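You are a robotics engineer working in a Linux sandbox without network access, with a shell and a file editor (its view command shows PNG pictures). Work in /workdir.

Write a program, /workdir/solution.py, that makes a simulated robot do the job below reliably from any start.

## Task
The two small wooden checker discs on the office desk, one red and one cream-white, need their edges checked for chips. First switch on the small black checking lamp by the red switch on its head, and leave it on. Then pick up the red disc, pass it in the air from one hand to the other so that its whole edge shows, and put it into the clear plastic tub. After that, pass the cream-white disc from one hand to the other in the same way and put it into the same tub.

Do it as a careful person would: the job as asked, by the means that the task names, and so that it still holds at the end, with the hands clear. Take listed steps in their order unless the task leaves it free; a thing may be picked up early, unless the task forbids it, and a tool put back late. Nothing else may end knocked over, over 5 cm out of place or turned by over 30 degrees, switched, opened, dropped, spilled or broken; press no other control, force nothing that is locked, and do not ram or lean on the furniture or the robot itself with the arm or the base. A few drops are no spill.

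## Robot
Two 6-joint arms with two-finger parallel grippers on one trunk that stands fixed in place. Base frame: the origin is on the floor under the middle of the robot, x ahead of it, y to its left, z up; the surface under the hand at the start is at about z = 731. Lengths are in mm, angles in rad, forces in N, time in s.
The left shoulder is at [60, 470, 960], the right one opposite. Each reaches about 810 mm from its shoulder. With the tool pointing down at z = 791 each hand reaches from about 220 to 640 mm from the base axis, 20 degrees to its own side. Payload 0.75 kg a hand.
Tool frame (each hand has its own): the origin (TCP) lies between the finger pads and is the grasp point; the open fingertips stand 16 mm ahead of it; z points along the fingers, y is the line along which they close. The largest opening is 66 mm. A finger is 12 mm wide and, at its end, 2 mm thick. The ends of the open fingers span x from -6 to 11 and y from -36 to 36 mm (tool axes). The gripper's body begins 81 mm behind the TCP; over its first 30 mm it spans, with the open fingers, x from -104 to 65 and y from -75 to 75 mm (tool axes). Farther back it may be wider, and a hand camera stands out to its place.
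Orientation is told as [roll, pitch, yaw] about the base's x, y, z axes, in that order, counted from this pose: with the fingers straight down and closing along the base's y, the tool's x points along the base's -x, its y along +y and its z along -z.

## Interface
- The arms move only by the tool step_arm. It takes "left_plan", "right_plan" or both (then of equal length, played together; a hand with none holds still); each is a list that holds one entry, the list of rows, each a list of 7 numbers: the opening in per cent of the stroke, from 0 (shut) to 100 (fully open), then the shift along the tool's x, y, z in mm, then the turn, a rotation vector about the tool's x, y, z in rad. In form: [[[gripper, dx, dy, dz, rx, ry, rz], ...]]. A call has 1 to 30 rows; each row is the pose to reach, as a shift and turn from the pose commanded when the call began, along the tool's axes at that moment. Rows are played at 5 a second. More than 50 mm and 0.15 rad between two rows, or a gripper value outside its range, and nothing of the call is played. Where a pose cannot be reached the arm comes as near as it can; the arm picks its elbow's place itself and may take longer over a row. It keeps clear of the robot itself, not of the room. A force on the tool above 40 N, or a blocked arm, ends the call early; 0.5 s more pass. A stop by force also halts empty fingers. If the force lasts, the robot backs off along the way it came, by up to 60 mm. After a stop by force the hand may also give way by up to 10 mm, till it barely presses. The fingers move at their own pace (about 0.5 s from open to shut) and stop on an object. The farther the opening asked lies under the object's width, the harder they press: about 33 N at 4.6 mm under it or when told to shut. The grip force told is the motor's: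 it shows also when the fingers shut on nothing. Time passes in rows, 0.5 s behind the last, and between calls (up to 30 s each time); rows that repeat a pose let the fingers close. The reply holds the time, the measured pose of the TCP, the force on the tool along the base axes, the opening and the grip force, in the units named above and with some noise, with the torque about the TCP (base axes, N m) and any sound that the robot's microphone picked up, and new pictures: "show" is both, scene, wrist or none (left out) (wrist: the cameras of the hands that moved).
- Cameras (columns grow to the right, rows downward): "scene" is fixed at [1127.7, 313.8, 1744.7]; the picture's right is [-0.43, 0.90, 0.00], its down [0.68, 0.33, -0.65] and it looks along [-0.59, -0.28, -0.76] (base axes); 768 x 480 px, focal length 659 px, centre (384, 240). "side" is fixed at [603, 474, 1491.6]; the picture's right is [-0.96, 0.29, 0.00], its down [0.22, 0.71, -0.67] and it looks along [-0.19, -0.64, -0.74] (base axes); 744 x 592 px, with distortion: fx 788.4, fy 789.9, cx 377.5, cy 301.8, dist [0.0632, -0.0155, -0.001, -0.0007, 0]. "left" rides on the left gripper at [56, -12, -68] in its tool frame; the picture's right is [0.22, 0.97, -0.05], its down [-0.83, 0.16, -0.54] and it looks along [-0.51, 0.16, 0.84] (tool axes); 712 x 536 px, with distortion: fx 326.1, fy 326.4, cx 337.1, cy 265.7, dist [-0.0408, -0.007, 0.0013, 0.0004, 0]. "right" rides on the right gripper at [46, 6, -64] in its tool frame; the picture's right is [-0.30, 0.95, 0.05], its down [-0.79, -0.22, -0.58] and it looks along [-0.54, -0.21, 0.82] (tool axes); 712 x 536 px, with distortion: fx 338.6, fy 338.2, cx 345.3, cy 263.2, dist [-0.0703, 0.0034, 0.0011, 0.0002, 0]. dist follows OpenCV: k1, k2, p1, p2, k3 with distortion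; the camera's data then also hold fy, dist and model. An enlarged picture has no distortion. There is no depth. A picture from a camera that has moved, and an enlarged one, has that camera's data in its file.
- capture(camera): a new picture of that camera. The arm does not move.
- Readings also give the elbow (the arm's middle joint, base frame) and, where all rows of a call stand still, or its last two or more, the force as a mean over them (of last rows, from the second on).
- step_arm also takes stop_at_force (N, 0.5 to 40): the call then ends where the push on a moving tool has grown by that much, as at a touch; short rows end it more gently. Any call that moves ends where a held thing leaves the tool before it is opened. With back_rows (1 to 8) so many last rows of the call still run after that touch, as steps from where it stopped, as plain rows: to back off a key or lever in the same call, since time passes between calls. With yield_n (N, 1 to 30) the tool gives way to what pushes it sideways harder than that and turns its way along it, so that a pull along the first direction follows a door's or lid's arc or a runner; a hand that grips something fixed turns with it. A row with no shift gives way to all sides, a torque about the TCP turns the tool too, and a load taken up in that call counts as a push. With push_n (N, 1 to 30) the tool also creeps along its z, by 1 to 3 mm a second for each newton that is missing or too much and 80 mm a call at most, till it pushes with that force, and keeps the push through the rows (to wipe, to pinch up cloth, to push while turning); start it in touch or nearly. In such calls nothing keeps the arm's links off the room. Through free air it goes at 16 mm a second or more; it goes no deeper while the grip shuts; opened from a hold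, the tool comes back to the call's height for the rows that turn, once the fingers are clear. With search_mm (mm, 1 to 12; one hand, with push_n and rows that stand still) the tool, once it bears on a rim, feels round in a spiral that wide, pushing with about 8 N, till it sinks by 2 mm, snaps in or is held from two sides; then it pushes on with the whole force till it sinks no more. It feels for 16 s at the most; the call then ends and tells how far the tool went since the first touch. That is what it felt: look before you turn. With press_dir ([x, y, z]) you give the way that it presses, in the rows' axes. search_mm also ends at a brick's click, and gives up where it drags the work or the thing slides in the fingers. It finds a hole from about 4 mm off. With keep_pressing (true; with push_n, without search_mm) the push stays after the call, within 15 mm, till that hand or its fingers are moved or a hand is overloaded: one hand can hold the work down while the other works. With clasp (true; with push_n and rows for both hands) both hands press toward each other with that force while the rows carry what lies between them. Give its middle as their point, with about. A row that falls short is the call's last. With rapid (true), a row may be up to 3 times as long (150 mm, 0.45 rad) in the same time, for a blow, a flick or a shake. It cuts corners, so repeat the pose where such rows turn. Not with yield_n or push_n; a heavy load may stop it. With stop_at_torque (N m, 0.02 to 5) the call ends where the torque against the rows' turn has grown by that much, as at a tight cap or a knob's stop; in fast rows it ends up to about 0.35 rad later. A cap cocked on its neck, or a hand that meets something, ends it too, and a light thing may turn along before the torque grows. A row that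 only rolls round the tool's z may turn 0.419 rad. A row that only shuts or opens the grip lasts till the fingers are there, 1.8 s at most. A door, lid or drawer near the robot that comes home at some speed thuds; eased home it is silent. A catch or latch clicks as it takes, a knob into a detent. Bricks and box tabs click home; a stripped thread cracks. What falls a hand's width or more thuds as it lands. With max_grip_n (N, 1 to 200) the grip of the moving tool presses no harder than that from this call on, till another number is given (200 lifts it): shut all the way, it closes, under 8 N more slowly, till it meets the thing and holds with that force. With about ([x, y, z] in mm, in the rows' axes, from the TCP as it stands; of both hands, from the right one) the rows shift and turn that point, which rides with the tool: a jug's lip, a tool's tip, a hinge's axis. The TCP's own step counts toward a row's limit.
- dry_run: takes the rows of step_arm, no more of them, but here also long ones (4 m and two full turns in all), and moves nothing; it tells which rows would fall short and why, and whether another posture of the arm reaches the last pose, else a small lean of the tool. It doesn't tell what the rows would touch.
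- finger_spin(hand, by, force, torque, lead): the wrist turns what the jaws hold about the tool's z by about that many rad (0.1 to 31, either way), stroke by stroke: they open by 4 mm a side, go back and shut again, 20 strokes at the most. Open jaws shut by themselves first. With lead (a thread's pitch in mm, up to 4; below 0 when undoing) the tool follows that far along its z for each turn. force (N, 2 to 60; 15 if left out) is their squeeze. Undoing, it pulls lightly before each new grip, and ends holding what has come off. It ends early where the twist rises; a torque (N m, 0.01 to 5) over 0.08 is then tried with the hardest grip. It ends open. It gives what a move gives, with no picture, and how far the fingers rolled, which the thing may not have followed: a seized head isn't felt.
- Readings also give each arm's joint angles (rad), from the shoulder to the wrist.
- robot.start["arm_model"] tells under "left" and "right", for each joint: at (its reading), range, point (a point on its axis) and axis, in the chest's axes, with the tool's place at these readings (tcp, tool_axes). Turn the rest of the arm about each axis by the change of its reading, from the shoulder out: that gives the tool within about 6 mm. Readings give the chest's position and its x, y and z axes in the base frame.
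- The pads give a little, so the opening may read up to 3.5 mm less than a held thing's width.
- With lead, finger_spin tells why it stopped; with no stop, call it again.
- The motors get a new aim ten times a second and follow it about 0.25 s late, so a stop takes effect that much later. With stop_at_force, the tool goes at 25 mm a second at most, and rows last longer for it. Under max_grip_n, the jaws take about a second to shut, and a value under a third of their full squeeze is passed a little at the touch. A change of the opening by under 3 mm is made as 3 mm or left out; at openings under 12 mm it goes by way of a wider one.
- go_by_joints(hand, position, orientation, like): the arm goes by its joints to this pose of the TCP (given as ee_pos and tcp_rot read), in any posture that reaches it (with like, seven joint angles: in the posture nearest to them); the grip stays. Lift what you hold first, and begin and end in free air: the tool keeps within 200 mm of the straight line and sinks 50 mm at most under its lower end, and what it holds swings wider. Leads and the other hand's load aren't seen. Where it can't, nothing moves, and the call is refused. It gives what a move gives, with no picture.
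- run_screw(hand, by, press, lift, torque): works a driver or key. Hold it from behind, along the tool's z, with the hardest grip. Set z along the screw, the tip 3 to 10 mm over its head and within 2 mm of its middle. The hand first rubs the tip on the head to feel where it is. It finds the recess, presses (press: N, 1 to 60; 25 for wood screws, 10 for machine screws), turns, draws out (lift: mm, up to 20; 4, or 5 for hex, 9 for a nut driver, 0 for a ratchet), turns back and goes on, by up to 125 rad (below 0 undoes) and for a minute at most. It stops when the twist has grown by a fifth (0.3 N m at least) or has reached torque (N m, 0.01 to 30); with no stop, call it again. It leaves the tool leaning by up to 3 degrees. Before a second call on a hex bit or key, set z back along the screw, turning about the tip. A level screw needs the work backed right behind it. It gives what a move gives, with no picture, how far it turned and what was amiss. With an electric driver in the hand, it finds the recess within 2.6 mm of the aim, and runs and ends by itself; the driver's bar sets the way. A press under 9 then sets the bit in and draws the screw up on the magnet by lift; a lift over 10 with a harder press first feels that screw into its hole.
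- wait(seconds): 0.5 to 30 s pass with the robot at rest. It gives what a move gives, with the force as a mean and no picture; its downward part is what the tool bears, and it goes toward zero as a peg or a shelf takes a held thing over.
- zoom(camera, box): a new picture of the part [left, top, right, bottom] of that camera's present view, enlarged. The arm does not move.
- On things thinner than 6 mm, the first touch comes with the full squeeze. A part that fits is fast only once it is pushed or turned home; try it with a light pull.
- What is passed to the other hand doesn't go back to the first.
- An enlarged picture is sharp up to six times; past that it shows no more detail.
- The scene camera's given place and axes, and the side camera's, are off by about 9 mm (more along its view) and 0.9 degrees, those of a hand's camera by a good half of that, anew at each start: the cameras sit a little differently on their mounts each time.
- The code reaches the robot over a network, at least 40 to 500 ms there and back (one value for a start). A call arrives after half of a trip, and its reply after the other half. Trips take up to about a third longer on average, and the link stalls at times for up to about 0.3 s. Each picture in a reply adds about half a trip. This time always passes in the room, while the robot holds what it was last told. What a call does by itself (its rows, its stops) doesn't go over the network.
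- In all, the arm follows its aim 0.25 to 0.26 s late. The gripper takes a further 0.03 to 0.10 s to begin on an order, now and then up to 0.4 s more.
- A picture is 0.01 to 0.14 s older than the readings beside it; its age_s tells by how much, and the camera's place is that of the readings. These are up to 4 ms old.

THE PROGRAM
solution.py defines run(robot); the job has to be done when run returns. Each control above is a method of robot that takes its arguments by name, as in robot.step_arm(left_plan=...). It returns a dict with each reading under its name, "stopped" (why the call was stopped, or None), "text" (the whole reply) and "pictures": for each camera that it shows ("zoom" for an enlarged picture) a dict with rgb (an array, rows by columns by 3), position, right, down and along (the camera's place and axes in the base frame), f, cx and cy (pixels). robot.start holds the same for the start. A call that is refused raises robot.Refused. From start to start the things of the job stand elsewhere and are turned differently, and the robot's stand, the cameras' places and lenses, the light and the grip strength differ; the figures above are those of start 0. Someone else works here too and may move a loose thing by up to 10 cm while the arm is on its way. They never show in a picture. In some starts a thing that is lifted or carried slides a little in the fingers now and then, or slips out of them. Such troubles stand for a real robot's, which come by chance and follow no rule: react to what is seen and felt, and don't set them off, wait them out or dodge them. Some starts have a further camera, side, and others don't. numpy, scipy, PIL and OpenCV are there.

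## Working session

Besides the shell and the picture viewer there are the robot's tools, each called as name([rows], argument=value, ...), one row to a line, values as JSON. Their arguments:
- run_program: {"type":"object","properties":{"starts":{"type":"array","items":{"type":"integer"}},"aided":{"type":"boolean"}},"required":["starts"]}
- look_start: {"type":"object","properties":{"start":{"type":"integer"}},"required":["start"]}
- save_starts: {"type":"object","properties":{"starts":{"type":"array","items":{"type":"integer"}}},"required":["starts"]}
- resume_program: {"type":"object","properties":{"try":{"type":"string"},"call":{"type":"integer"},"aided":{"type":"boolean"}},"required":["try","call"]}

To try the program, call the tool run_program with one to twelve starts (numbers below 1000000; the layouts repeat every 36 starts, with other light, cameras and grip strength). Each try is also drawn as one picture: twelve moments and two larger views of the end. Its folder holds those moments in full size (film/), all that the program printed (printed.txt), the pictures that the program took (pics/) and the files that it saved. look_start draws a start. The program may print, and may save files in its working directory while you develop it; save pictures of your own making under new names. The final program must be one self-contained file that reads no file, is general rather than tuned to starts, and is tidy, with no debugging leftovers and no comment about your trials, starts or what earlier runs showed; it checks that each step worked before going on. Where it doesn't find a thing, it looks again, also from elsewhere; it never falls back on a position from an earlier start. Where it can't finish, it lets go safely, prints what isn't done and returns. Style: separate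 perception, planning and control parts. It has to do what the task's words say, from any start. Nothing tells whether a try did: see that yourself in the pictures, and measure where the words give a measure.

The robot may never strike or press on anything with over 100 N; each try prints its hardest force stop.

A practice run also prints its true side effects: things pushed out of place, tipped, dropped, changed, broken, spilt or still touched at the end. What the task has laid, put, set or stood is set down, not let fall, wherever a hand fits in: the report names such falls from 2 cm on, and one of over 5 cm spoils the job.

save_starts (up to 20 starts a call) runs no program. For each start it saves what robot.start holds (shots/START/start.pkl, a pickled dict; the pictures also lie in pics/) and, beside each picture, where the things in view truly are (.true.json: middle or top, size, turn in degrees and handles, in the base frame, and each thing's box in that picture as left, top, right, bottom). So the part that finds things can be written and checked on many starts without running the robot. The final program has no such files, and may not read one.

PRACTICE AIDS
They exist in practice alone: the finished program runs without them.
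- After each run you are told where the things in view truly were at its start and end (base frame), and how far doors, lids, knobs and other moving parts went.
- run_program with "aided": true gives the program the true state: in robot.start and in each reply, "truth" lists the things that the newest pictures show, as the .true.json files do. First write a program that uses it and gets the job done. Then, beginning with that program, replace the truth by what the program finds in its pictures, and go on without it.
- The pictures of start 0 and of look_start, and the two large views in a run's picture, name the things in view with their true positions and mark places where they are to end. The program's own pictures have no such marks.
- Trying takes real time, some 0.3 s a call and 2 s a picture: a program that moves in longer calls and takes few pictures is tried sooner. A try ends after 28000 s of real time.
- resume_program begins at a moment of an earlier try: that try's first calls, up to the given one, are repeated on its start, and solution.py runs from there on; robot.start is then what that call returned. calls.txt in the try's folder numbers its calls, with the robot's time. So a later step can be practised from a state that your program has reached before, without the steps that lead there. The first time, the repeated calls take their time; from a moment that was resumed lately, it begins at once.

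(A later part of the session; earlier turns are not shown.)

```bash
cd /workdir && ls . dev runs && cat dev/p0_geometry.py
```

```text
.:
dev
mont.py
pics
runs
shots
solution.py
start0
t1.py
tab.py

dev:
ba.py
base0.py
e1.py
e2.py
e3.py
e4.py
fing.py
fitk.py
fitk2.py
lag.py
p0_geometry.py
p1_vision.py
p2_things.py
t5.py
t6.py
v3.py
v4.py

runs:
003_start0
004_start10
004_start13
004_start7
005_start0
006_start14
006_start19
006_start2
"""Switch on the checking lamp, then pass each checker disc from hand to hand and put it into the tub.

The parts, in order: geometry, models, perception, planning, control and the job itself.
Lengths are in mm and angles in rad.
"""
import itertools
from collections import namedtuple

import cv2
import numpy as np
from scipy.ndimage import map_coordinates
from scipy.spatial import ConvexHull
from scipy.spatial.distance import cdist
from scipy.spatial.transform import Rotation


class StepFailed(Exception):
    """A step of the job did not work."""


# ======================================================================================
# Geometry
# ======================================================================================

UP = np.array([0.0, 0.0, 1.0])


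def unit(v):
    return v / (np.linalg.norm(v, axis=-1, keepdims=True) + 1e-12)


def heading(v):
    return np.arctan2(v[1], v[0])


def level(v):
    return np.array([v[0], v[1], 0.0])


def turn(rotation_vector):
    return cv2.Rodrigues(np.asarray(rotation_vector, float))[0]


def turn_vector(axes):
    return Rotation.from_matrix(axes).as_rotvec()


def about_y(angle):
    c, s = np.cos(angle), np.sin(angle)
    return np.array([[c, 0, s], [0, 1, 0], [-s, 0, c]])


def about_z(angle):
    c, s = np.cos(angle), np.sin(angle)
    return np.array([[c, -s, 0], [s, c, 0], [0, 0, 1]])


def ring(radius, z, count=32):
    angles = np.arange(count) * 2 * np.pi / count
    return np.c_[radius * np.cos(angles), radius * np.sin(angles), np.full(count, z)]


def corners(x, y, z):
    return np.array(list(itertools.product(x, y, z)), float)


class Pose:
    """A position and the three axes (as columns) of a frame."""

    def __init__(self, position, axes=np.eye(3)):
        self.position = np.asarray(position, float)
        self.axes = axes

    def __matmul__(self, other):
        return Pose(self.place(other.position), self.axes @ other.axes)

    def inverse(self):
        return Pose(-self.position @ self.axes, self.axes.T)

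    def place(self, local_points):
        return np.asarray(local_points) @ self.axes.T + self.position

    def local(self, points):
        return (np.asarray(points) - self.position) @ self.axes

    def shifted(self, shift):
        return Pose(self.position + shift, self.axes)

    def toward(self, other, share):
        """The pose that lies this share of the way to the other one."""
        axes = self.axes @ turn(share * turn_vector(self.axes.T @ other.axes))
        return Pose(self.position + share * (other.position - self.position), axes)


class Convex:
    """A convex body, as the planes that bound it."""

    def __init__(self, points):
        planes = np.unique(ConvexHull(points).equations.round(6), axis=0)
        self.normals, self.offsets = planes[:, :3], planes[:, 3]

    def hides(self, eye, points):
        """Which of the points lie in or behind the body, seen from the eye."""
        outside = self.normals @ eye + self.offsets
        rate = (points - eye) @ self.normals.T + 1e-9
        crossing = -outside / rate
        enter = np.where(rate < 0, crossing, 0).max(axis=1)
        leave = np.where(rate > 0, crossing, 1).min(axis=1)
        return np.maximum(enter, 0) < np.minimum(leave, 1)


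def robust_fit(residuals, guess, prior, spread, widths):
    """Least squares with a Gaussian prior; at each step, residuals beyond that width count less."""
    x = np.array(guess, float)
    spread = np.asarray(spread, float)
    for width in widths:
        r = residuals(x)
        slopes = np.array([(residuals(x + step) - r) * 1e3 for step in np.diag(spread * 1e-3)])
        weighted = slopes / (1 + (r / width) ** 2)
        x -= spread * np.linalg.solve(weighted @ slopes.T + np.eye(len(x)), weighted @ r + (x - prior) / spread)
    return x


# ======================================================================================
# Models of the robot and of the things
# ======================================================================================

HANDS = ("left", "right")
OTHER = {"left": "right", "right": "left"}
SHOULDER = {"left": np.array([60.0, 470.0, 960.0]), "right": np.array([60.0, -470.0, 960.0])}
MIRROR = {"left": np.array([-1, 1, 1, -1, 1, -1]), "right": np.ones(6)}
UPPER_ARM = np.array([60.0, 0.0, 300.0])
FOREARM = 300.0
WRIST_TO_TCP = 199.8
STRAIGHT_ELBOW = np.arctan2(UPPER_ARM[0], UPPER_ARM[2])
JOINT_MIN = np.array([-2.9, -1.6, STRAIGHT_ELBOW + 0.14, -2.95, -1.75, -2.95])
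JOINT_MAX = np.array([2.9, 1.19, 3.0, 2.95, 2.1, 2.95])
POINTING_DOWN = np.diag([-1.0, 1.0, -1.0])
FULL_GAP = 66.0
FINGERTIP = np.array([3.2, 0.0, 15.6])
TIP_HALF_WIDTH = 4.75
NOMINAL_DESK_Z = 731.0


def arm_links(hand, joints):
    """Elbow, wrist and tool pose of the ideal arm."""
    q = joints * MIRROR[hand]
    waist = about_z(q[0])
    elbow = SHOULDER[hand] + waist @ about_y(q[1]) @ UPPER_ARM
    forearm = waist @ about_y(q[1] + q[2])
    wrist = elbow + forearm[:, 2] * FOREARM
    axes = forearm @ about_z(q[3]) @ about_y(q[4]) @ about_z(q[5])
    return elbow, wrist, Pose(wrist + axes[:, 2] * WRIST_TO_TCP, axes)


def ideal_tool(hand, joints):
    return arm_links(hand, joints)[2]


def ideal_joints(hand, tool):
    """The ideal arm's postures (elbow up, wrist either way) for a tool pose; none if out of reach."""
    wrist = tool.place([0, 0, -WRIST_TO_TCP]) - SHOULDER[hand]
    span, upper = np.linalg.norm(wrist), np.linalg.norm(UPPER_ARM)
    if not 100 < span < upper + FOREARM:
        return []
    waist = heading(wrist)
    shoulder = (np.arctan2(np.hypot(wrist[0], wrist[1]), wrist[2]) - STRAIGHT_ELBOW
                - np.arccos((upper ** 2 + span ** 2 - FOREARM ** 2) / (2 * upper * span)))
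    elbow = STRAIGHT_ELBOW + np.arccos((span ** 2 - upper ** 2 - FOREARM ** 2) / (2 * upper * FOREARM))
    m = (about_z(waist) @ about_y(shoulder + elbow)).T @ tool.axes
    bend = np.arccos(np.clip(m[2, 2], -1, 1))
    return [MIRROR[hand] * [waist, shoulder, elbow, np.arctan2(s * m[1, 2], s * m[0, 2]),
                            s * bend, np.arctan2(s * m[2, 1], -s * m[2, 0])] for s in (1, -1)]


def tool_axes(azimuth, tilt, roll=0.0):
    """Fingers tilted from straight down toward the azimuth; without roll the camera is underneath."""
    return about_z(azimuth) @ about_y(np.pi - tilt) @ about_z(roll)


def tool_with_tip_at(point, axes):
    return Pose(point - axes @ FINGERTIP, axes)


def finger_section(gap, side, depth):
    """A finger's corners at this depth behind its tip: inner and outer on the camera's side, then opposite."""
    near = FINGERTIP[0] + TIP_HALF_WIDTH + 0.2 * depth + 0.6 * np.clip(depth - 42, 0, 20)
    far = FINGERTIP[0] - TIP_HALF_WIDTH - 0.362 * depth
    inner = gap / 2 - 0.3 + 0.099 * depth
    outer = gap / 2 + 2.2 + 0.437 * min(depth, 55)
    z = FINGERTIP[2] - depth
    return np.array([[x, side * y, z] for x in (near, far) for y in (inner, outer)])


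def finger_bodies(tool, gap):
    return [Convex(tool.place(np.vstack([finger_section(gap, side, depth) for depth in depths])))
            for side in (1, -1) for depths in ((0, 42), (42, 62, 95))]


def box_distance(points, x, y, z):
    low, high = np.array([x, y, z], float).T
    beyond = np.maximum(low - points, points - high)
    return np.linalg.norm(np.maximum(beyond, 0), axis=-1) + np.minimum(beyond.max(axis=-1), 0)


class Disc:
    """A checker; its frame lies in its middle, with z along its axis."""

    RADIUS = 16.3
    THICKNESS = 9.0

    def __init__(self, colour, pose, radius=RADIUS):
        self.colour, self.pose, self.radius = colour, pose, radius
        self.position = pose.position

    def at(self, pose):
        return Disc(self.colour, pose, self.radius)

    def points(self, count=32):
        return self.pose.place(np.vstack([ring(self.radius, side * self.THICKNESS / 2, count) for side in (1, -1)]))

    def distance(self, points):
        p = self.pose.local(points)
        flat = np.c_[np.hypot(p[:, 0], p[:, 1]), np.zeros(len(p)), p[:, 2]]
        return box_distance(flat, (-self.radius, self.radius), (-99, 99), (-self.THICKNESS / 2, self.THICKNESS / 2))


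class Tub:
    """The tub, a hollow cone; its position is the middle of its foot."""

    def __init__(self, position, scale=1.025):
        self.position, self.scale = np.asarray(position, float), scale
        self.rim_radius, self.foot_radius, self.height = 50.0 * scale, 41.0 * scale, 66.3 * scale
        self.floor_z = self.position[2] + 2.0

    def rim(self, count=48):
        return self.position + ring(self.rim_radius, self.height, count)

    def foot(self, count=48):
        return self.position + ring(self.foot_radius, 0.0, count)

    def contains(self, point):
        offset = point - self.position
        return np.hypot(offset[0], offset[1]) < self.foot_radius and offset[2] < self.height

    def distance(self, points):
        """Distance from the wall."""
        p = points - self.position
        section = np.c_[np.hypot(p[:, 0], p[:, 1]) - self.foot_radius + 1, p[:, 2]]
        wall = np.array([self.rim_radius - self.foot_radius, self.height])
        share = np.clip(section @ wall / (wall @ wall), 0, 1)
        return np.linalg.norm(section - share[:, None] * wall, axis=1) - 1


class Lamp:
    """The checking lamp; its frame lies in the switch's pivot, with x out of the head's face and z up."""

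    PIVOT_HEIGHT = 152.0
    BASE = ((-75, 92), (-164, 28), (-152, -133))
    BACK = ((-75, -45), (-164, 28), (-152, 0))
    HEAD = ((-75, 0), (-164, 28), (-24, 18))
    PARTS = (BASE, BACK, HEAD)
    LEVER = ((5.0, 29.0), (-7.0, 7.0), (-3.5, 3.5))
    OFF, ON = np.radians(-25), np.radians(25)

    def __init__(self, pivot, facing, lever_angle=OFF):
        self.pose = Pose(pivot, about_z(facing))
        self.position, self.facing, self.lever_angle = self.pose.position, facing, lever_angle

    def lever(self, angle):
        return self.pose @ Pose(np.zeros(3), about_y(-angle))

    def lever_points(self):
        """The lever's red part, a box with rounded edges."""
        box = corners(*self.LEVER)
        inward = 1.2 * np.sign(box.mean(axis=0) - box)
        return self.lever(self.lever_angle).place(np.vstack([box + inward * (1 - axis) for axis in np.eye(3)]))

    def part_points(self):
        return [self.pose.place(corners(*part)) for part in self.PARTS]

    def distance(self, points):
        p = self.pose.local(points)
        return np.min([box_distance(p, *part) for part in self.PARTS], axis=0)

    def lever_distance(self, points):
        return box_distance(self.lever(self.lever_angle).local(points), *self.LEVER)


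class ArmModel:
    """Where a tool and its camera truly are at given joint readings.

    The errors are the joints' offsets, a shift of the whole arm, and a shift and a turn of the camera on its mount.
    """

    SPREAD = np.r_[0.025, 0.01, 0.012, 0.04, 0.04, 0.045, 18, 10, 8, 5, 4, 6, 0.006, 0.006, 0.006]

    def __init__(self, hand, given_mount, errors=np.zeros(15)):
        self.hand, self.given_mount, self.errors = hand, given_mount, errors
        self.offsets, self.shift = errors[:6], errors[6:9]
        self.mount = Pose(given_mount.position + errors[9:12], turn(errors[12:]) @ given_mount.axes)

    def with_errors(self, errors):
        return ArmModel(self.hand, self.given_mount, errors)

    def links(self, joints):
        elbow, wrist, tool = arm_links(self.hand, joints + self.offsets)
        return elbow + self.shift, wrist + self.shift, tool.shifted(self.shift)

    def tool(self, joints):
        return self.links(joints)[2]

    def camera(self, joints):
        return self.tool(joints) @ self.mount

    def joints(self, tool, near=np.zeros(6)):
        """The readings that put the tool there, nearest to the given ones; None if out of reach."""
        postures = [q - self.offsets for q in ideal_joints(self.hand, tool.shifted(-self.shift))]
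        allowed = [q for q in postures if (q > JOINT_MIN).all() and (q < JOINT_MAX).all()]
        return min(allowed, key=lambda q: np.abs(q - near).sum(), default=None)
```

```bash
cd /workdir && cat dev/p1_vision.py dev/p2_things.py dev/t6.py
```

```text
# ======================================================================================
# Perception: pictures and outlines
# ======================================================================================

def redness(rgb):
    return (rgb[..., 0] - np.maximum(rgb[..., 1], rgb[..., 2])) / (rgb[..., 0] + 15)


FEATURES = {
    "red": lambda rgb: (rgb[..., 0] - 1.5 * rgb[..., 1]) / 150,
    "white": lambda rgb: rgb[..., 1] / 150,
    "dark": lambda rgb: -np.log(rgb[..., 0] + 15),
    "pale": lambda rgb: np.log(rgb[..., 2] + 30),
    "neutral": lambda rgb: 3 * (rgb[..., 2] - rgb[..., 0]) / (rgb[..., 2] + rgb[..., 0] + 30),
}


def given_pose(picture):
    axes = np.array([picture["right"], picture["down"], picture["along"]]).T
    return Pose(picture["position"], Rotation.from_matrix(axes).as_matrix())


class View:
    """A picture with its camera; from a hand's camera also with that arm's joints and finger gap."""

    def __init__(self, picture, hand=None, joints=None, gap=None):
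        self.rgb = np.ascontiguousarray(picture["rgb"], np.uint8)
        self.pose = given_pose(picture)
        self.focal = np.array([picture["f"], picture.get("fy", picture["f"])], float)
        self.centre = np.array([picture["cx"], picture["cy"]], float) - 0.5
        self.distortion = np.array(picture.get("dist", np.zeros(5)), float)
        self.size = np.array(self.rgb.shape[1::-1])
        self.hand, self.joints, self.gap = hand, joints, gap
        self.occluders = []
        self._features = {}

    def project(self, points, pose=None):
        """Pixels of the points; those far outside the field of view land far outside the picture."""
        p = (pose or self.pose).local(points)
        depth = np.maximum(p[..., 2], 1e-3)
        x, y = p[..., 0] / depth, p[..., 1] / depth
        k1, k2, p1, p2, k3 = self.distortion
        r2 = np.minimum(x * x + y * y, 3.5)
        radial = 1 + r2 * (k1 + r2 * (k2 + r2 * k3)) + (r2 < 3.5) * 2 * (p1 * y + p2 * x)
        bent = np.stack([x * radial + p2 * r2, y * radial + p1 * r2], axis=-1)
        return np.clip(bent * self.focal + self.centre, -1e4, 1e4)

    def local_rays(self, pixels):
        flat = ((np.asarray(pixels, float) - self.centre) / self.focal).reshape(-1, 1, 2)
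        flat = cv2.undistortPointsIter(flat, np.eye(3), self.distortion, None, None, (cv2.TERM_CRITERIA_COUNT, 20, 0))
        return unit(np.c_[flat.reshape(-1, 2), np.ones(len(flat))])

    def on_level(self, pixel, z):
        """The point at this height that the pixel shows; None if the ray does not get there."""
        ray = self.pose.axes @ self.local_rays(pixel)[0]
        length = (z - self.pose.position[2]) / (ray[2] + 1e-9)
        return self.pose.position + ray * length if 20 < length < 3000 else None

    def inside(self, pixels, border=3):
        return ((pixels > border) & (pixels < self.size - 1 - border)).all(axis=-1)

    def shows(self, points, occluders=()):
        seen = self.inside(self.project(points))
        for body in [*self.occluders, *occluders]:
            seen &= ~body.hides(self.pose.position, points)
        return seen

    def pixels_per_mm(self, point):
        return self.focal[0] / max(self.pose.local(point)[2], 1.0)

    def feature(self, name):
        if name not in self._features:
            self._features[name] = FEATURES[name](cv2.GaussianBlur(self.rgb.astype(np.float32), (0, 0), 0.8))
        return self._features[name]

    def forget_features(self):
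        self._features.clear()


def sample(image, pixels):
    return map_coordinates(image, [pixels[..., 1], pixels[..., 0]], order=1, mode="nearest")


def contrast(image, pixels, normals, reach=1.5):
    """How much higher the image is just inside an outline than just outside it."""
    return sample(image, pixels - reach * normals) - sample(image, pixels + reach * normals)


def find_edges(image, pixels, normals, reach):
    """The steepest fall of the image along each outward normal: its offset in pixels and its height."""
    offsets = np.arange(-reach, reach + 0.01, 0.25)
    steps = contrast(image, pixels[:, None] + offsets[:, None] * normals[:, None], normals[:, None], 1.0)
    best = (steps * (1 - 0.3 * (offsets / reach) ** 2)).argmax(axis=1)
    return offsets[best], steps[np.arange(len(best)), best]


class Outline:
    """Even samples of the visible outline of a convex body in a view."""

    COUNT = 48

    def __init__(self, view, points, occluders=()):
        projected = view.project(points)
        hull = cv2.convexHull(projected.astype(np.float32), returnPoints=False).ravel()
        sides = projected[np.roll(hull, -1)] - projected[hull]
        lengths = np.linalg.norm(sides, axis=1) + 1e-9
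        along = (np.arange(self.COUNT) + 0.5) / self.COUNT * lengths.sum()
        side = np.searchsorted(lengths.cumsum(), along)
        rest = (lengths.cumsum()[side] - along) / lengths[side]
        mix = np.zeros((self.COUNT, len(points)))
        mix[np.arange(self.COUNT), hull[side]] += rest
        mix[np.arange(self.COUNT), np.roll(hull, -1)[side]] += 1 - rest
        seen = view.shows(mix @ points, occluders) & (view.pose.local(points)[:, 2].min() > 15)
        self.view, self.mix = view, mix[seen]
        self.pixels = view.project(self.mix @ points)
        self.normals = unit(np.c_[sides[side, 1], -sides[side, 0]])[seen]

    def lock(self, feature, reach, least):
        """Keep the samples that have an edge of at least this height within reach, and move them onto it."""
        if len(self.mix):
            offsets, heights = find_edges(self.view.feature(feature), self.pixels, self.normals, reach)
            found = (heights > least) & (np.abs(offsets) < reach)
            self.pixels = (self.pixels + offsets[:, None] * self.normals)[found]
            self.mix, self.normals = self.mix[found], self.normals[found]
        return self

    def misfit(self, points):
        return ((self.view.project(self.mix @ points) - self.pixels) * self.normals).sum(axis=1)


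OutlineFit = namedtuple("OutlineFit", "values visible matched")


def fit_outlines(views, bodies, guess, spread, feature, least, reaches, occluders=()):
    """Adjust the values until the convex bodies(values) lie on the edges in the views.

    The reaches (mm) narrow the search for edges. The result also tells which share of the outlines was in view,
    and which share of that lies on an edge.
    """
    values = np.array(guess, float)
    for reach in reaches:
        outlines = [(index, Outline(view, body, occluders).lock(
                        feature, np.clip(reach * view.pixels_per_mm(body.mean(axis=0)), 2, 30), least))
                    for view in views for index, body in enumerate(bodies(values))]

        def misfit(trial, outlines=outlines):
            placed = bodies(trial)
            return np.concatenate([outline.misfit(placed[index]) for index, outline in outlines])

        values = robust_fit(misfit, values, guess, spread, (2 + 2 * reach, 1 + reach / 2, 1))
    outlines = [(body, Outline(view, body, occluders)) for view in views for body in bodies(values)]
    visible = sum(len(outline.mix) for _, outline in outlines)
    matched = sum(len(outline.lock(feature, 1.25 + 0.5 * outline.view.pixels_per_mm(body.mean(axis=0)), least).mix)
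                  for body, outline in outlines)
    return OutlineFit(values, visible / (Outline.COUNT * len(outlines)), matched / max(visible, 1))


# ======================================================================================
# Perception: calibration of the arms from their own pictures
# ======================================================================================

def finger_edges():
    """Points on the outline of the open fingers as their camera sees it, and the outline's directions there."""
    points, directions = [], []
    for side in (1, -1):
        tip = finger_section(FULL_GAP, side, 0)
        back, belly = finger_section(FULL_GAP, side, 35)[1], finger_section(FULL_GAP, side, 50)[2]
        for start, end, count in ((tip[2], tip[0], 6), (tip[1], back, 12), (belly, tip[2], 12)):
            points += [start + share * (end - start) for share in np.linspace(0.12, 0.88, count)]
            directions += [side * unit(end - start)] * count
    return np.array(points), np.array(directions)


class FingerSighting:
    """Where a hand's camera sees its open fingers, which fixes the camera's place on the hand."""

    def __init__(self, views, model):
        self.view = views[0]
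        self.points, self.directions = finger_edges()
        image = np.mean([view.feature("dark") for view in views], axis=0)

        def mount(values):
            return model.with_errors(np.r_[np.zeros(9), values]).mount

        def edge_strength(values):
            pixels, normals = self._outline(mount(values))
            return sum(np.clip(contrast(image, pixels, normals, reach), 0, 0.6).sum() for reach in (4, 10))

        steps = np.arange(-15.0, 16.0, 3.0)
        self.values = max((np.r_[shift, 0, 0, 0] for shift in itertools.product(steps, steps[1:-1], steps)),
                          key=edge_strength)
        for reach in (14, 7, 3):
            pixels, self.normals = self._outline(mount(self.values))
            offsets, heights = find_edges(image, pixels, self.normals, reach)
            self.pixels = pixels + offsets[:, None] * self.normals
            self.found = (heights > 0.1) & self.view.inside(self.pixels)
            self.values = robust_fit(lambda values: self.misfit(mount(values)), self.values, np.zeros(6),
                                     ArmModel.SPREAD[9:], (reach, reach / 3, 1))

    def _outline(self, mount):
        pixels = self.view.project(self.points, mount)
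        along = unit(self.view.project(self.points + 0.1 * self.directions, mount) - pixels)
        return pixels, np.c_[along[:, 1], -along[:, 0]]

    def misfit(self, mount):
        return ((self.view.project(self.points, mount) - self.pixels) * self.normals).sum(axis=1)[self.found]


class GrainMarks:
    """Recognisable spots of the desk's wood grain in a view, found in a plan of the desk at a pixel per mm."""

    HALF_SIDE = 300

    def __init__(self, view, middle, desk_z):
        self.view = view
        span = np.arange(-self.HALF_SIDE, self.HALF_SIDE, dtype=float)
        x, y = np.meshgrid(middle[0] + span, middle[1] + span)
        pixels = view.project(np.dstack([x, y, np.full_like(x, desk_z)])).astype(np.float32)
        blur = max(0.7, 0.45 * view.focal[0] / max(view.pose.position[2] - desk_z, 60))
        plan = cv2.remap(cv2.GaussianBlur(view.rgb, (0, 0), blur), pixels, None, cv2.INTER_LINEAR).astype(np.float32)
        warm = ((plan[..., 0] > 1.08 * plan[..., 2]) & (plan[..., 0] > 45)).astype(np.uint8)
        mask = cv2.erode(cv2.morphologyEx(warm, cv2.MORPH_CLOSE, np.ones((5, 5))), np.ones((13, 13)))
        light = np.log(plan.sum(axis=2) + 10)
        grain = np.clip((light - cv2.GaussianBlur(light, (0, 0), 8)) * 700 + 128, 0, 255).astype(np.uint8)
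        spots, self.descriptors = cv2.SIFT_create(2500, contrastThreshold=0.01, edgeThreshold=15).detectAndCompute(
            grain, mask)
        points = np.array([[*(spot.pt + middle[:2] - self.HALF_SIDE), desk_z] for spot in spots]).reshape(-1, 3)
        seen = view.shows(points)
        self.rays = unit(view.pose.local(points[seen]))
        self.descriptors = self.descriptors[seen] if len(spots) else None

    def on_desk(self, desk_z):
        rays = self.rays @ self.view.pose.axes.T
        return self.view.pose.position[:2] + rays[:, :2] * (desk_z - self.view.pose.position[2]) / rays[:, 2:]

    def shared_with(self, other, desk_z, slack):
        """Indices (own, other's) of up to 30 spots that both views show, no more than slack apart on the desk."""
        if min(len(self.rays), len(other.rays)) < 15:
            return [], []
        pairs = np.array([(best.queryIdx, best.trainIdx)
                          for best, second in cv2.BFMatcher().knnMatch(self.descriptors, other.descriptors, k=2)
                          if best.distance < 0.8 * second.distance], int).reshape(-1, 2)
        here, there = self.on_desk(desk_z)[pairs[:, 0]], other.on_desk(desk_z)[pairs[:, 1]]
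        near = np.linalg.norm(here - there, axis=1) < slack
        if near.sum() < 12:
            return [], []
        _, agree = cv2.findHomography(here[near], there[near], cv2.RANSAC, 1.5)
        pairs = pairs[near][agree.ravel() > 0]
        if len(pairs) < 12:
            return [], []
        return pairs[::len(pairs) // 30 + 1].T


class Calibration:
    """Finds both arms' errors and the desk's height by making all hand views of the wood grain agree."""

    def __init__(self, given_mounts):
        self.models = {hand: ArmModel(hand, given_mounts[hand]) for hand in HANDS}
        self.desk_z = NOMINAL_DESK_Z
        self.fingers, self.marks, self.links = {}, [], []
        self.survey_size = 0

    def place(self, view):
        """Give a hand view the camera's true pose and the fingers that stand in its way."""
        model = self.models[view.hand]
        view.pose = model.camera(view.joints)
        view.occluders = finger_bodies(model.tool(view.joints).shifted(-unit(view.pose.axes[:, 1])), view.gap - 1)
        return view

    def survey(self, views, middle):
        """Calibrate from views with open fingers; tells for each hand how many matched spots bear the result out."""
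        for hand in HANDS:
            own = [view for view in views if view.hand == hand]
            self.fingers[hand] = FingerSighting(own, self.models[hand])
            self.models[hand] = self.models[hand].with_errors(np.r_[np.zeros(9), self.fingers[hand].values])
        self.marks = [GrainMarks(self.place(view), middle, self.desk_z) for view in views]
        self.survey_size = len(views)
        for slack, widths in ((110, (40, 20, 10, 5, 3, 2, 1, 1)), (8, (3, 2, 1, 1))):
            self.links = []
            for first, second in itertools.combinations(range(len(views)), 2):
                self._link(second, first, slack)
            self._solve(widths)
        return {hand: self._support(hand) for hand in HANDS}

    def refine(self, view, middle):
        """Take in a further view, so that the models hold best where the hand now works."""
        self.marks.append(GrainMarks(self.place(view), middle, self.desk_z))
        for index in range(self.survey_size):
            self._link(len(self.marks) - 1, index, 10)
        self._solve((3, 1, 1))

    def _link(self, first, second, slack):
        own, others = self.marks[first].shared_with(self.marks[second], self.desk_z, slack)
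        self.links += [(first, second, *self.marks[first].rays[a], *self.marks[second].rays[b])
                       for a, b in zip(own, others)]

    def _link_misfit(self, links, models, desk_z):
        """By how much (about in pixels) the second view of each spot misses where the first one puts it."""
        cameras = [models[marks.view.hand].camera(marks.view.joints) for marks in self.marks]
        eyes, axes = np.array([c.position for c in cameras]), np.array([c.axes for c in cameras])
        first, second = links[:, 0].astype(int), links[:, 1].astype(int)
        rays = np.einsum("nij,nj->ni", axes[first], links[:, 2:5])
        spots = eyes[first] + rays * ((desk_z - eyes[first, 2]) / rays[:, 2])[:, None]
        return 300 * (unit(spots - eyes[second]) - np.einsum("nij,nj->ni", axes[second], links[:, 5:8]))

    def _support(self, hand):
        links = np.array([link for link in self.links if self.marks[link[0]].view.hand == hand]).reshape(-1, 8)
        return int((np.linalg.norm(self._link_misfit(links, self.models, self.desk_z), axis=1) < 1.5).sum())

    def _solve(self, widths):
        links = np.array(self.links).reshape(-1, 8)

        def unpack(values):
            return {hand: self.models[hand].with_errors(errors)
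                    for hand, errors in zip(HANDS, values[:-1].reshape(2, -1))}, values[-1]

        def misfit(values):
            models, desk_z = unpack(values)
            parts = [0.5 * self._link_misfit(links, models, desk_z).ravel()]
            for hand, sighting in self.fingers.items():
                joints = sighting.view.joints
                parts.append(sighting.misfit(models[hand].mount))
                parts.append((models[hand].tool(joints).position - ideal_tool(hand, joints).position) / 5)
            return np.concatenate(parts)

        guess = np.r_[self.models["left"].errors, self.models["right"].errors, self.desk_z]
        prior = np.r_[np.zeros(len(guess) - 1), NOMINAL_DESK_Z]
        spread = np.r_[ArmModel.SPREAD, ArmModel.SPREAD, 10]
        models, self.desk_z = unpack(robust_fit(misfit, guess, prior, spread, widths))
        self.models.update(models)
        for marks in self.marks:
            self.place(marks.view)


# ======================================================================================
# Perception: the things of the job
# ======================================================================================

Blob = namedtuple("Blob", "pixel area")
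Sighting = namedtuple("Sighting", "thing score")


def colour_blobs(view, colour):
    """Compact patches that are redder, or whiter, than what is round them."""
    rgb = cv2.GaussianBlur(view.rgb.astype(np.float32), (0, 0), 0.8)
    if colour == "red":
        image, thresholds = redness(rgb), (0.62, 0.54, 0.47, 0.41, 0.35, 0.28)
    else:
        image, thresholds = rgb[..., :2].min(axis=2), (235, 220, 200, 180, 160, 135, 110, 90)
    blobs = []
    for threshold in thresholds:
        mask = cv2.morphologyEx((image > threshold).astype(np.uint8), cv2.MORPH_CLOSE, np.ones((3, 3)))
        for contour in cv2.findContours(mask, cv2.RETR_LIST, cv2.CHAIN_APPROX_SIMPLE)[0]:
            area = -cv2.contourArea(contour, oriented=True)
            if area < 8:
                continue
            moments = cv2.moments(cv2.convexHull(contour))
            pixel = np.array([moments["m10"], moments["m01"]]) / moments["m00"]
            if area > 0.7 * moments["m00"]:
                blobs.append(Blob(pixel, area + cv2.arcLength(contour, True) / 2))
    return blobs


def outline_area(view, points):
    return cv2.contourArea(cv2.convexHull(view.project(points).astype(np.float32))) + 1e-6


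def within_reach(point):
    return point is not None and point[0] > 150 and min(
        np.linalg.norm(level(point - SHOULDER[hand])) for hand in HANDS) < 900


def distinct(sightings, spacing):
    """The best sightings first, without those that repeat a better one."""
    kept = []
    for sighting in sorted(sightings, key=lambda s: -s.score):
        if all(np.linalg.norm(sighting.thing.position - k.thing.position) > spacing for k in kept):
            kept.append(sighting)
    return kept


def colour_share(view, disc, occluders=()):
    """Which share of the disc's visible part has the disc's colour."""
    points = disc.pose.place(np.vstack([ring(share * disc.radius, 0, 12) for share in (0.3, 0.55, 0.8)]))
    points = points[view.shows(points, occluders)]
    if len(points) < 6:
        return 0.0
    columns, rows = view.project(points).round().astype(int).T
    rgb = view.rgb[rows, columns].astype(float)
    if disc.colour == "red":
        return np.mean((redness(rgb) > 0.33) & (rgb[:, 1] - rgb[:, 2] < 0.3 * (rgb[:, 0] - rgb[:, 2])))
    return np.mean((rgb[:, 1] > 110) & (np.abs(rgb[:, 0] / (rgb[:, 1] + 1) - 1.04) < 0.2)
                   & (rgb[:, 2] > 0.55 * rgb[:, 1]))


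def fit_lying_disc(views, disc, radius_spread, occluders=()):
    """Fit the place and the radius of a disc that lies flat."""
    def lying(values):
        return Disc(disc.colour, Pose([values[0], values[1], disc.position[2]]), values[2])

    fit = fit_outlines(views, lambda values: [lying(values).points()], [*disc.position[:2], disc.radius],
                       (10, 10, radius_spread), disc.colour, 0.08, (7, 3, 1.5), occluders)
    found = lying(fit.values)
    plausible = fit.visible > 0.4 and abs(found.radius - Disc.RADIUS) < 3
    colour = np.mean([colour_share(view, found, occluders) for view in views])
    return Sighting(found, plausible * fit.matched * min(1.0, colour + 0.2))


def find_lying_discs(view, colour, surface_z, radius=None, occluders=()):
    """Discs of this colour that lie on a surface at this height, best first."""
    seeds = []
    for blob in colour_blobs(view, colour):
        middle = view.on_level(blob.pixel, surface_z + Disc.THICKNESS / 2)
        if within_reach(middle):
            disc = Disc(colour, Pose(middle), radius or Disc.RADIUS)
            fill = blob.area / outline_area(view, disc.points())
            if 0.4 < fill < 1.6:
                seeds.append(Sighting(disc, -abs(fill - 1)))
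    sightings = [fit_lying_disc([view], seed.thing, 0.05 if radius else 1.5, occluders)
                 for seed in distinct(seeds, 6)[:12]]
    return distinct([s for s in sightings if s.score > 0.7], 15)


import pickle,json,time
for f in('p0_geometry','p1_vision','p2_things'):exec(open(f'dev/{f}.py').read())
np.set_printoptions(precision=2,suppress=True,linewidth=200)
t=time.time()
for i in range(40):
    s=pickle.load(open(f'shots/{i}/start.pkl','rb'));T=[o for o in json.load(open(f'shots/{i}/pics/000_scene.true.json'))['things'] if o['name']=='checker'];o=str(i)
    for c in('scene','side'):
        v=View(s['pictures'][c])
        for col,tr in zip(('red','white'),T):
            o+=' | '+' '.join('%.2f/%d'%(x.score,np.linalg.norm(x.thing.position-tr['centre'])) for x in find_lying_discs(v,col,731))
    print(o)
print(time.time()-t)
```

```bash
cd /workdir && cat dev/e2.py | head -90; cat dev/lag.py | head -60; cat shots/0/pics/000_scene.true.json | head -c 2500; ls runs/005_start0 runs/005_start0/pics
```

```text
def run(robot):
    b=Bot(robot); rng=np.random.default_rng(1)
    ch=[np.array(o['centre']) for o in robot.start['truth'] if o['name']=='checker']
    cm=[]
    for h in ('right','left'):
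        home=b.cmd[h]
        if h=='right':
            b.move('left',[330,300,1050],tool(-0.5,0)); 
        for k in range(20):
            while True:
                if h=='right':
                    p=np.array([370,-260,900])+rng.uniform(-1,1,3)*[40,60,60]
                    R=tool(azim(h,p)+rng.uniform(-.3,.8),rng.uniform(0,.8),rng.uniform(-1,1)*(k>6))
                else:
                    p=np.array([380,-140,920])+rng.uniform(-1,1,3)*[30,60,40]
                    R=tool(azim(h,p)+rng.uniform(-.3,.1),rng.uniform(0.5,1.4),rng.uniform(-1.6,1.6)*(k>6))
                q=ik(h,p,R)
                if q is not None and q[4]>.25 and abs(q[3])<1.3 and q[2]>.5 and np.linalg.norm(lg(b.cmd[h][1].T@R))<2: break
            b.move(h,p,R,hold=3,show='wrist',tag='view'); cm.append((h,q,qm(b.last,h)))
            print('   dq',(q-qm(b.last,h))*1000)
            if k==0:
                b.zoom(h,[150,90,570,406],'f100')
                b.move(h,g=20,hold=4,show='wrist',tag='g20'); b.zoom(h,[150,90,570,406],'f20'); b.move(h,g=100,hold=4)
        b.move(h,[330,-450,1050] if h=='right' else home[0],tool(0,0))
    b.save(); pickle.dump(cm,open('cm.pkl','wb'))
__name__='x';exec(open('dev/fitk.py').read())
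im=np.full((600,1500,3),255,'u1')
for si,st in enumerate((2,14,19)):
    rec=pickle.load(open(f'runs/006_start{st}/rec.pkl','rb'))
    for tag,h,q,q0,m,m0,stp in rec:
        if tag=='flip':print(st,q,(q-m)*1000,stp)
        if tag!='small':continue
        g=grav(h,m)
        for j in range(6):
            ox,oy=(j%3)*500,(j//3)*300;sc=[1,40,80,300,300,1000][j];x=250+g[j]*sc+[0,230,230,0,0,0][j]+(si*40+SG[h]*10 if j==0 else 0)
            mv=m[j]-m0[j];c=(0,0,220) if mv>.003 else (220,0,0) if mv<-.003 else (180,180,180)
            cv2.drawMarker(im,(int(ox+x),int(oy+130-(q[j]-m[j])*3500)),c,[0,1,4][si],5)
    for h in SH:
        r=[x for x in rec if x[0]=='small' and x[1]==h];G=np.array([grav(h,x[4]) for x in r]);Lg=np.array([x[2]-x[4] for x in r])*1000;M=np.array([x[4]-x[5] for x in r]);o=''
        for j in range(6):
            for s in(1,-1):
                k=s*M[:,j]>.003
                if j in(1,2,4):
                    c=np.polyfit(G[k,j],Lg[k,j],1);o+=' %.1f%+.1fg(%.1f)'%(c[1],c[0],(Lg[k,j]-np.polyval(c,G[k,j])).std())
                else:o+=' %.1f(%.1f)'%(Lg[k,j].mean(),Lg[k,j].std())
            o+=' |'
        print(st,h[0],o)
for j in range(6):
    for v in range(-40,31,10):cv2.line(im,((j%3)*500,(j//3)*300+130-int(v*3.5)),((j%3)*500+490,(j//3)*300+130-int(v*3.5)),(0,0,0) if v==0 else (220,220,220))
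cv2.imwrite('/tmp/m1.png',im)
{"time_s": 0.0, "things": [{"name": "bill lamp switch", "centre": [610.0, -124.0, 877.0], "handles": [[605.0, -118.0, 874.0]], "moves": "turns", "axis": [0.78, 0.63, 0.0], "pivot": [617.0, -134.0, 883.0], "now": -25.0, "shut_open": [-25.0, 25.0], "box": [279, 277, 296, 289]}, {"name": "checker", "centre": [450.0, -137.0, 736.0], "size": [33.0, 33.0, 9.0], "yaw": 31.0, "tilt": 0, "foot_top_z": [731.0, 740.0], "box": [324, 258, 342, 275]}, {"name": "clear deli tub", "centre": [620.0, 86.0, 764.0], "size": [105.0, 100.0, 66.0], "yaw": -90.0, "tilt": 0, "foot_top_z": [731.0, 798.0], "box": [368, 336, 433, 406]}, {"name": "checker", "centre": [411.0, -204.0, 736.0], "size": [33.0, 33.0, 9.0], "yaw": 41.0, "tilt": 0, "foot_top_z": [731.0, 740.0], "box": [305, 234, 322, 249]}]}runs/005_start0:
calls.txt
film
film.png
log.pkl
notes.txt
pics
printed.txt
solution.py

runs/005_start0/pics:
000_left.json
000_left.png
000_right.json
000_right.png
000_scene.json
000_scene.png
000_side.json
000_side.png
004_zoom.json
004_zoom.png
005_zoom.json
005_zoom.png
007_zoom.json
007_zoom.png
008_zoom.json
008_zoom.png
016_left.json
016_left.png
018_left.json
018_left.png
019_left.json
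019_left.png
020_left.json
020_left.png
022_left.json
022_left.png
```

View /workdir/start0/pics/000_scene.png

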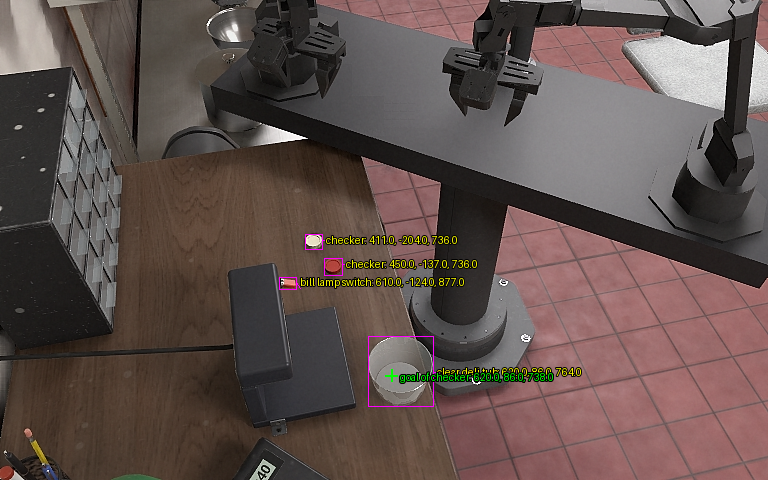

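```bash
cd /workdir && cat mont.py dev/base0.py && python3 mont.py /tmp/a.png 3 660 shots/{2,7,8,21,23,28,37,27,14}/pics/000_scene.png && python3 mont.py /tmp/b.png 3 660 runs/005_start0/pics/0{04,05,07,08}_zoom.png runs/005_start0/pics/0{16,18,19,20,22}_left.png
```

```text
import sys,cv2,numpy as np
def mont(files,out,cols=3,w=640):
    ims=[]
    for f in files:
        im=cv2.imread(f) if isinstance(f,str) else f
        im=cv2.resize(im,(w,int(w*im.shape[0]/im.shape[1])),interpolation=cv2.INTER_AREA)
        if isinstance(f,str): cv2.putText(im,f[-34:],(5,18),0,0.5,(0,255,255),1)
        ims.append(im)
    h=max(i.shape[0] for i in ims)
    ims=[np.pad(i,((0,h-i.shape[0]),(0,0),(0,0))) for i in ims]
    while len(ims)%cols: ims.append(ims[0]*0)
    cv2.imwrite(out,np.vstack([np.hstack(ims[i:i+cols]) for i in range(0,len(ims),cols)]))
if __name__=='__main__':
    mont(sys.argv[4:],sys.argv[1],int(sys.argv[2]),int(sys.argv[3]))
import numpy as np, cv2, pickle
from scipy.spatial.transform import Rotation as Rot
np.set_printoptions(precision=2,suppress=True,linewidth=200)
DOWN=np.diag([-1.,1,-1])
def rv(v): return Rot.from_rotvec(v).as_matrix()
def lg(R): return Rot.from_matrix(R).as_rotvec()
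def Rz(a): return rv([0,0,a])
def Ry(a): return rv([0,a,0])
def Rx(a): return rv([a,0,0])
def tool(az,tilt,roll=0.): return Rz(az)@Ry(np.pi-tilt)@Rz(roll)
SH={'left':np.array([60,470,960.]),'right':np.array([60,-470,960.])}
def azim(h,p): return np.arctan2(p[1]-SH[h][1],p[0]-SH[h][0])
class Bot:
    def __init__(s,robot):
        s.r=robot; s.last=robot.start; s.log=[('start',robot.start)]
        s.cmd={h:s.pose(h) for h in SH}; s.g={h:100 for h in SH}
    def pose(s,h): return np.array(s.last[h+'_ee_pos']),Rot.from_euler('xyz',s.last[h+'_tcp_rot']).as_matrix()@DOWN
    def move(s,h,p=None,R=None,g=None,step=25,hold=1,tag='',**kw):
        p0,R0=s.cmd[h]
        p=p0 if p is None else np.array(p,float); R=R0 if R is None else R
        if g is not None: s.g[h]=g
        d=R0.T@(p-p0); w=lg(R0.T@R)
        n=int(max(1,np.ceil(np.linalg.norm(d)/step),np.ceil(np.linalg.norm(w)/0.12)))
        rows=[[s.g[h],*(d*k/n),*(w*k/n)] for k in list(range(1,n+1))+[n]*hold]
        s.last=s.r.step_arm(**{h+'_plan':[[[float(x) for x in r] for r in rows]]},**kw)
        s.cmd[h]=(p,R); pm,Rm=s.pose(h)
        s.log.append((tag,s.last))
        L=s.last
        s.note(tag,h,'t',L['clock'],'cmd',p,'err',pm-p,'rot',np.degrees(lg(Rm@R.T)),'F',L[h+'_contact_force'],'gap',L[h+'_finger_gap'],L[h+'_gripper_force'],L['stopped'])
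        return L
    def cap(s,c,tag=''):
        r=s.r.capture(camera=c); s.log.append((tag,r)); return r
    def zoom(s,c,box,tag=''):
        r=s.r.zoom(camera=c,box=[int(b) for b in box]); s.log.append((tag,r)); return r
    def save(s): pickle.dump(s.log,open("log.pkl","wb"))
    def note(s,*a): print(*a,file=open("notes.txt","a"))
SG={'left':-1,'right':1}
UP=np.hypot(300,60); BEND=np.arctan2(60,300)
def fk(h,q):
    s=SG[h]; A=Rz(s*q[0]); e=SH[h]+A@Ry(q[1])@[60,0,300]
    B=A@Ry(q[1]+q[2]); w=e+B@[0,0,300]
    R=B@Rz(s*q[3])@Ry(q[4])@Rz(s*q[5])
    return w+R[:,2]*199.8,R
def ik(h,p,R):
    s=SG[h]; w=p-R[:,2]*199.8-SH[h]
    a=np.arctan2(w[1],w[0]); r=np.hypot(w[0],w[1]); d=np.linalg.norm(w)
    if d>UP+300: return None
    q1=np.arctan2(r,w[2])-np.arccos((UP**2+d*d-300**2)/(2*UP*d))-BEND
    q2=np.pi-np.arccos((UP**2+300**2-d*d)/(2*UP*300))+BEND
    M=(Rz(a)@Ry(q1+q2)).T@R
    return np.array([s*a,q1,q2,s*np.arctan2(M[1,2],M[0,2]),np.arccos(M[2,2]),s*np.arctan2(M[2,1],-M[2,0])])
def qm(L,h): return np.delete(np.array(L[h+'_joint angles']),2)
```

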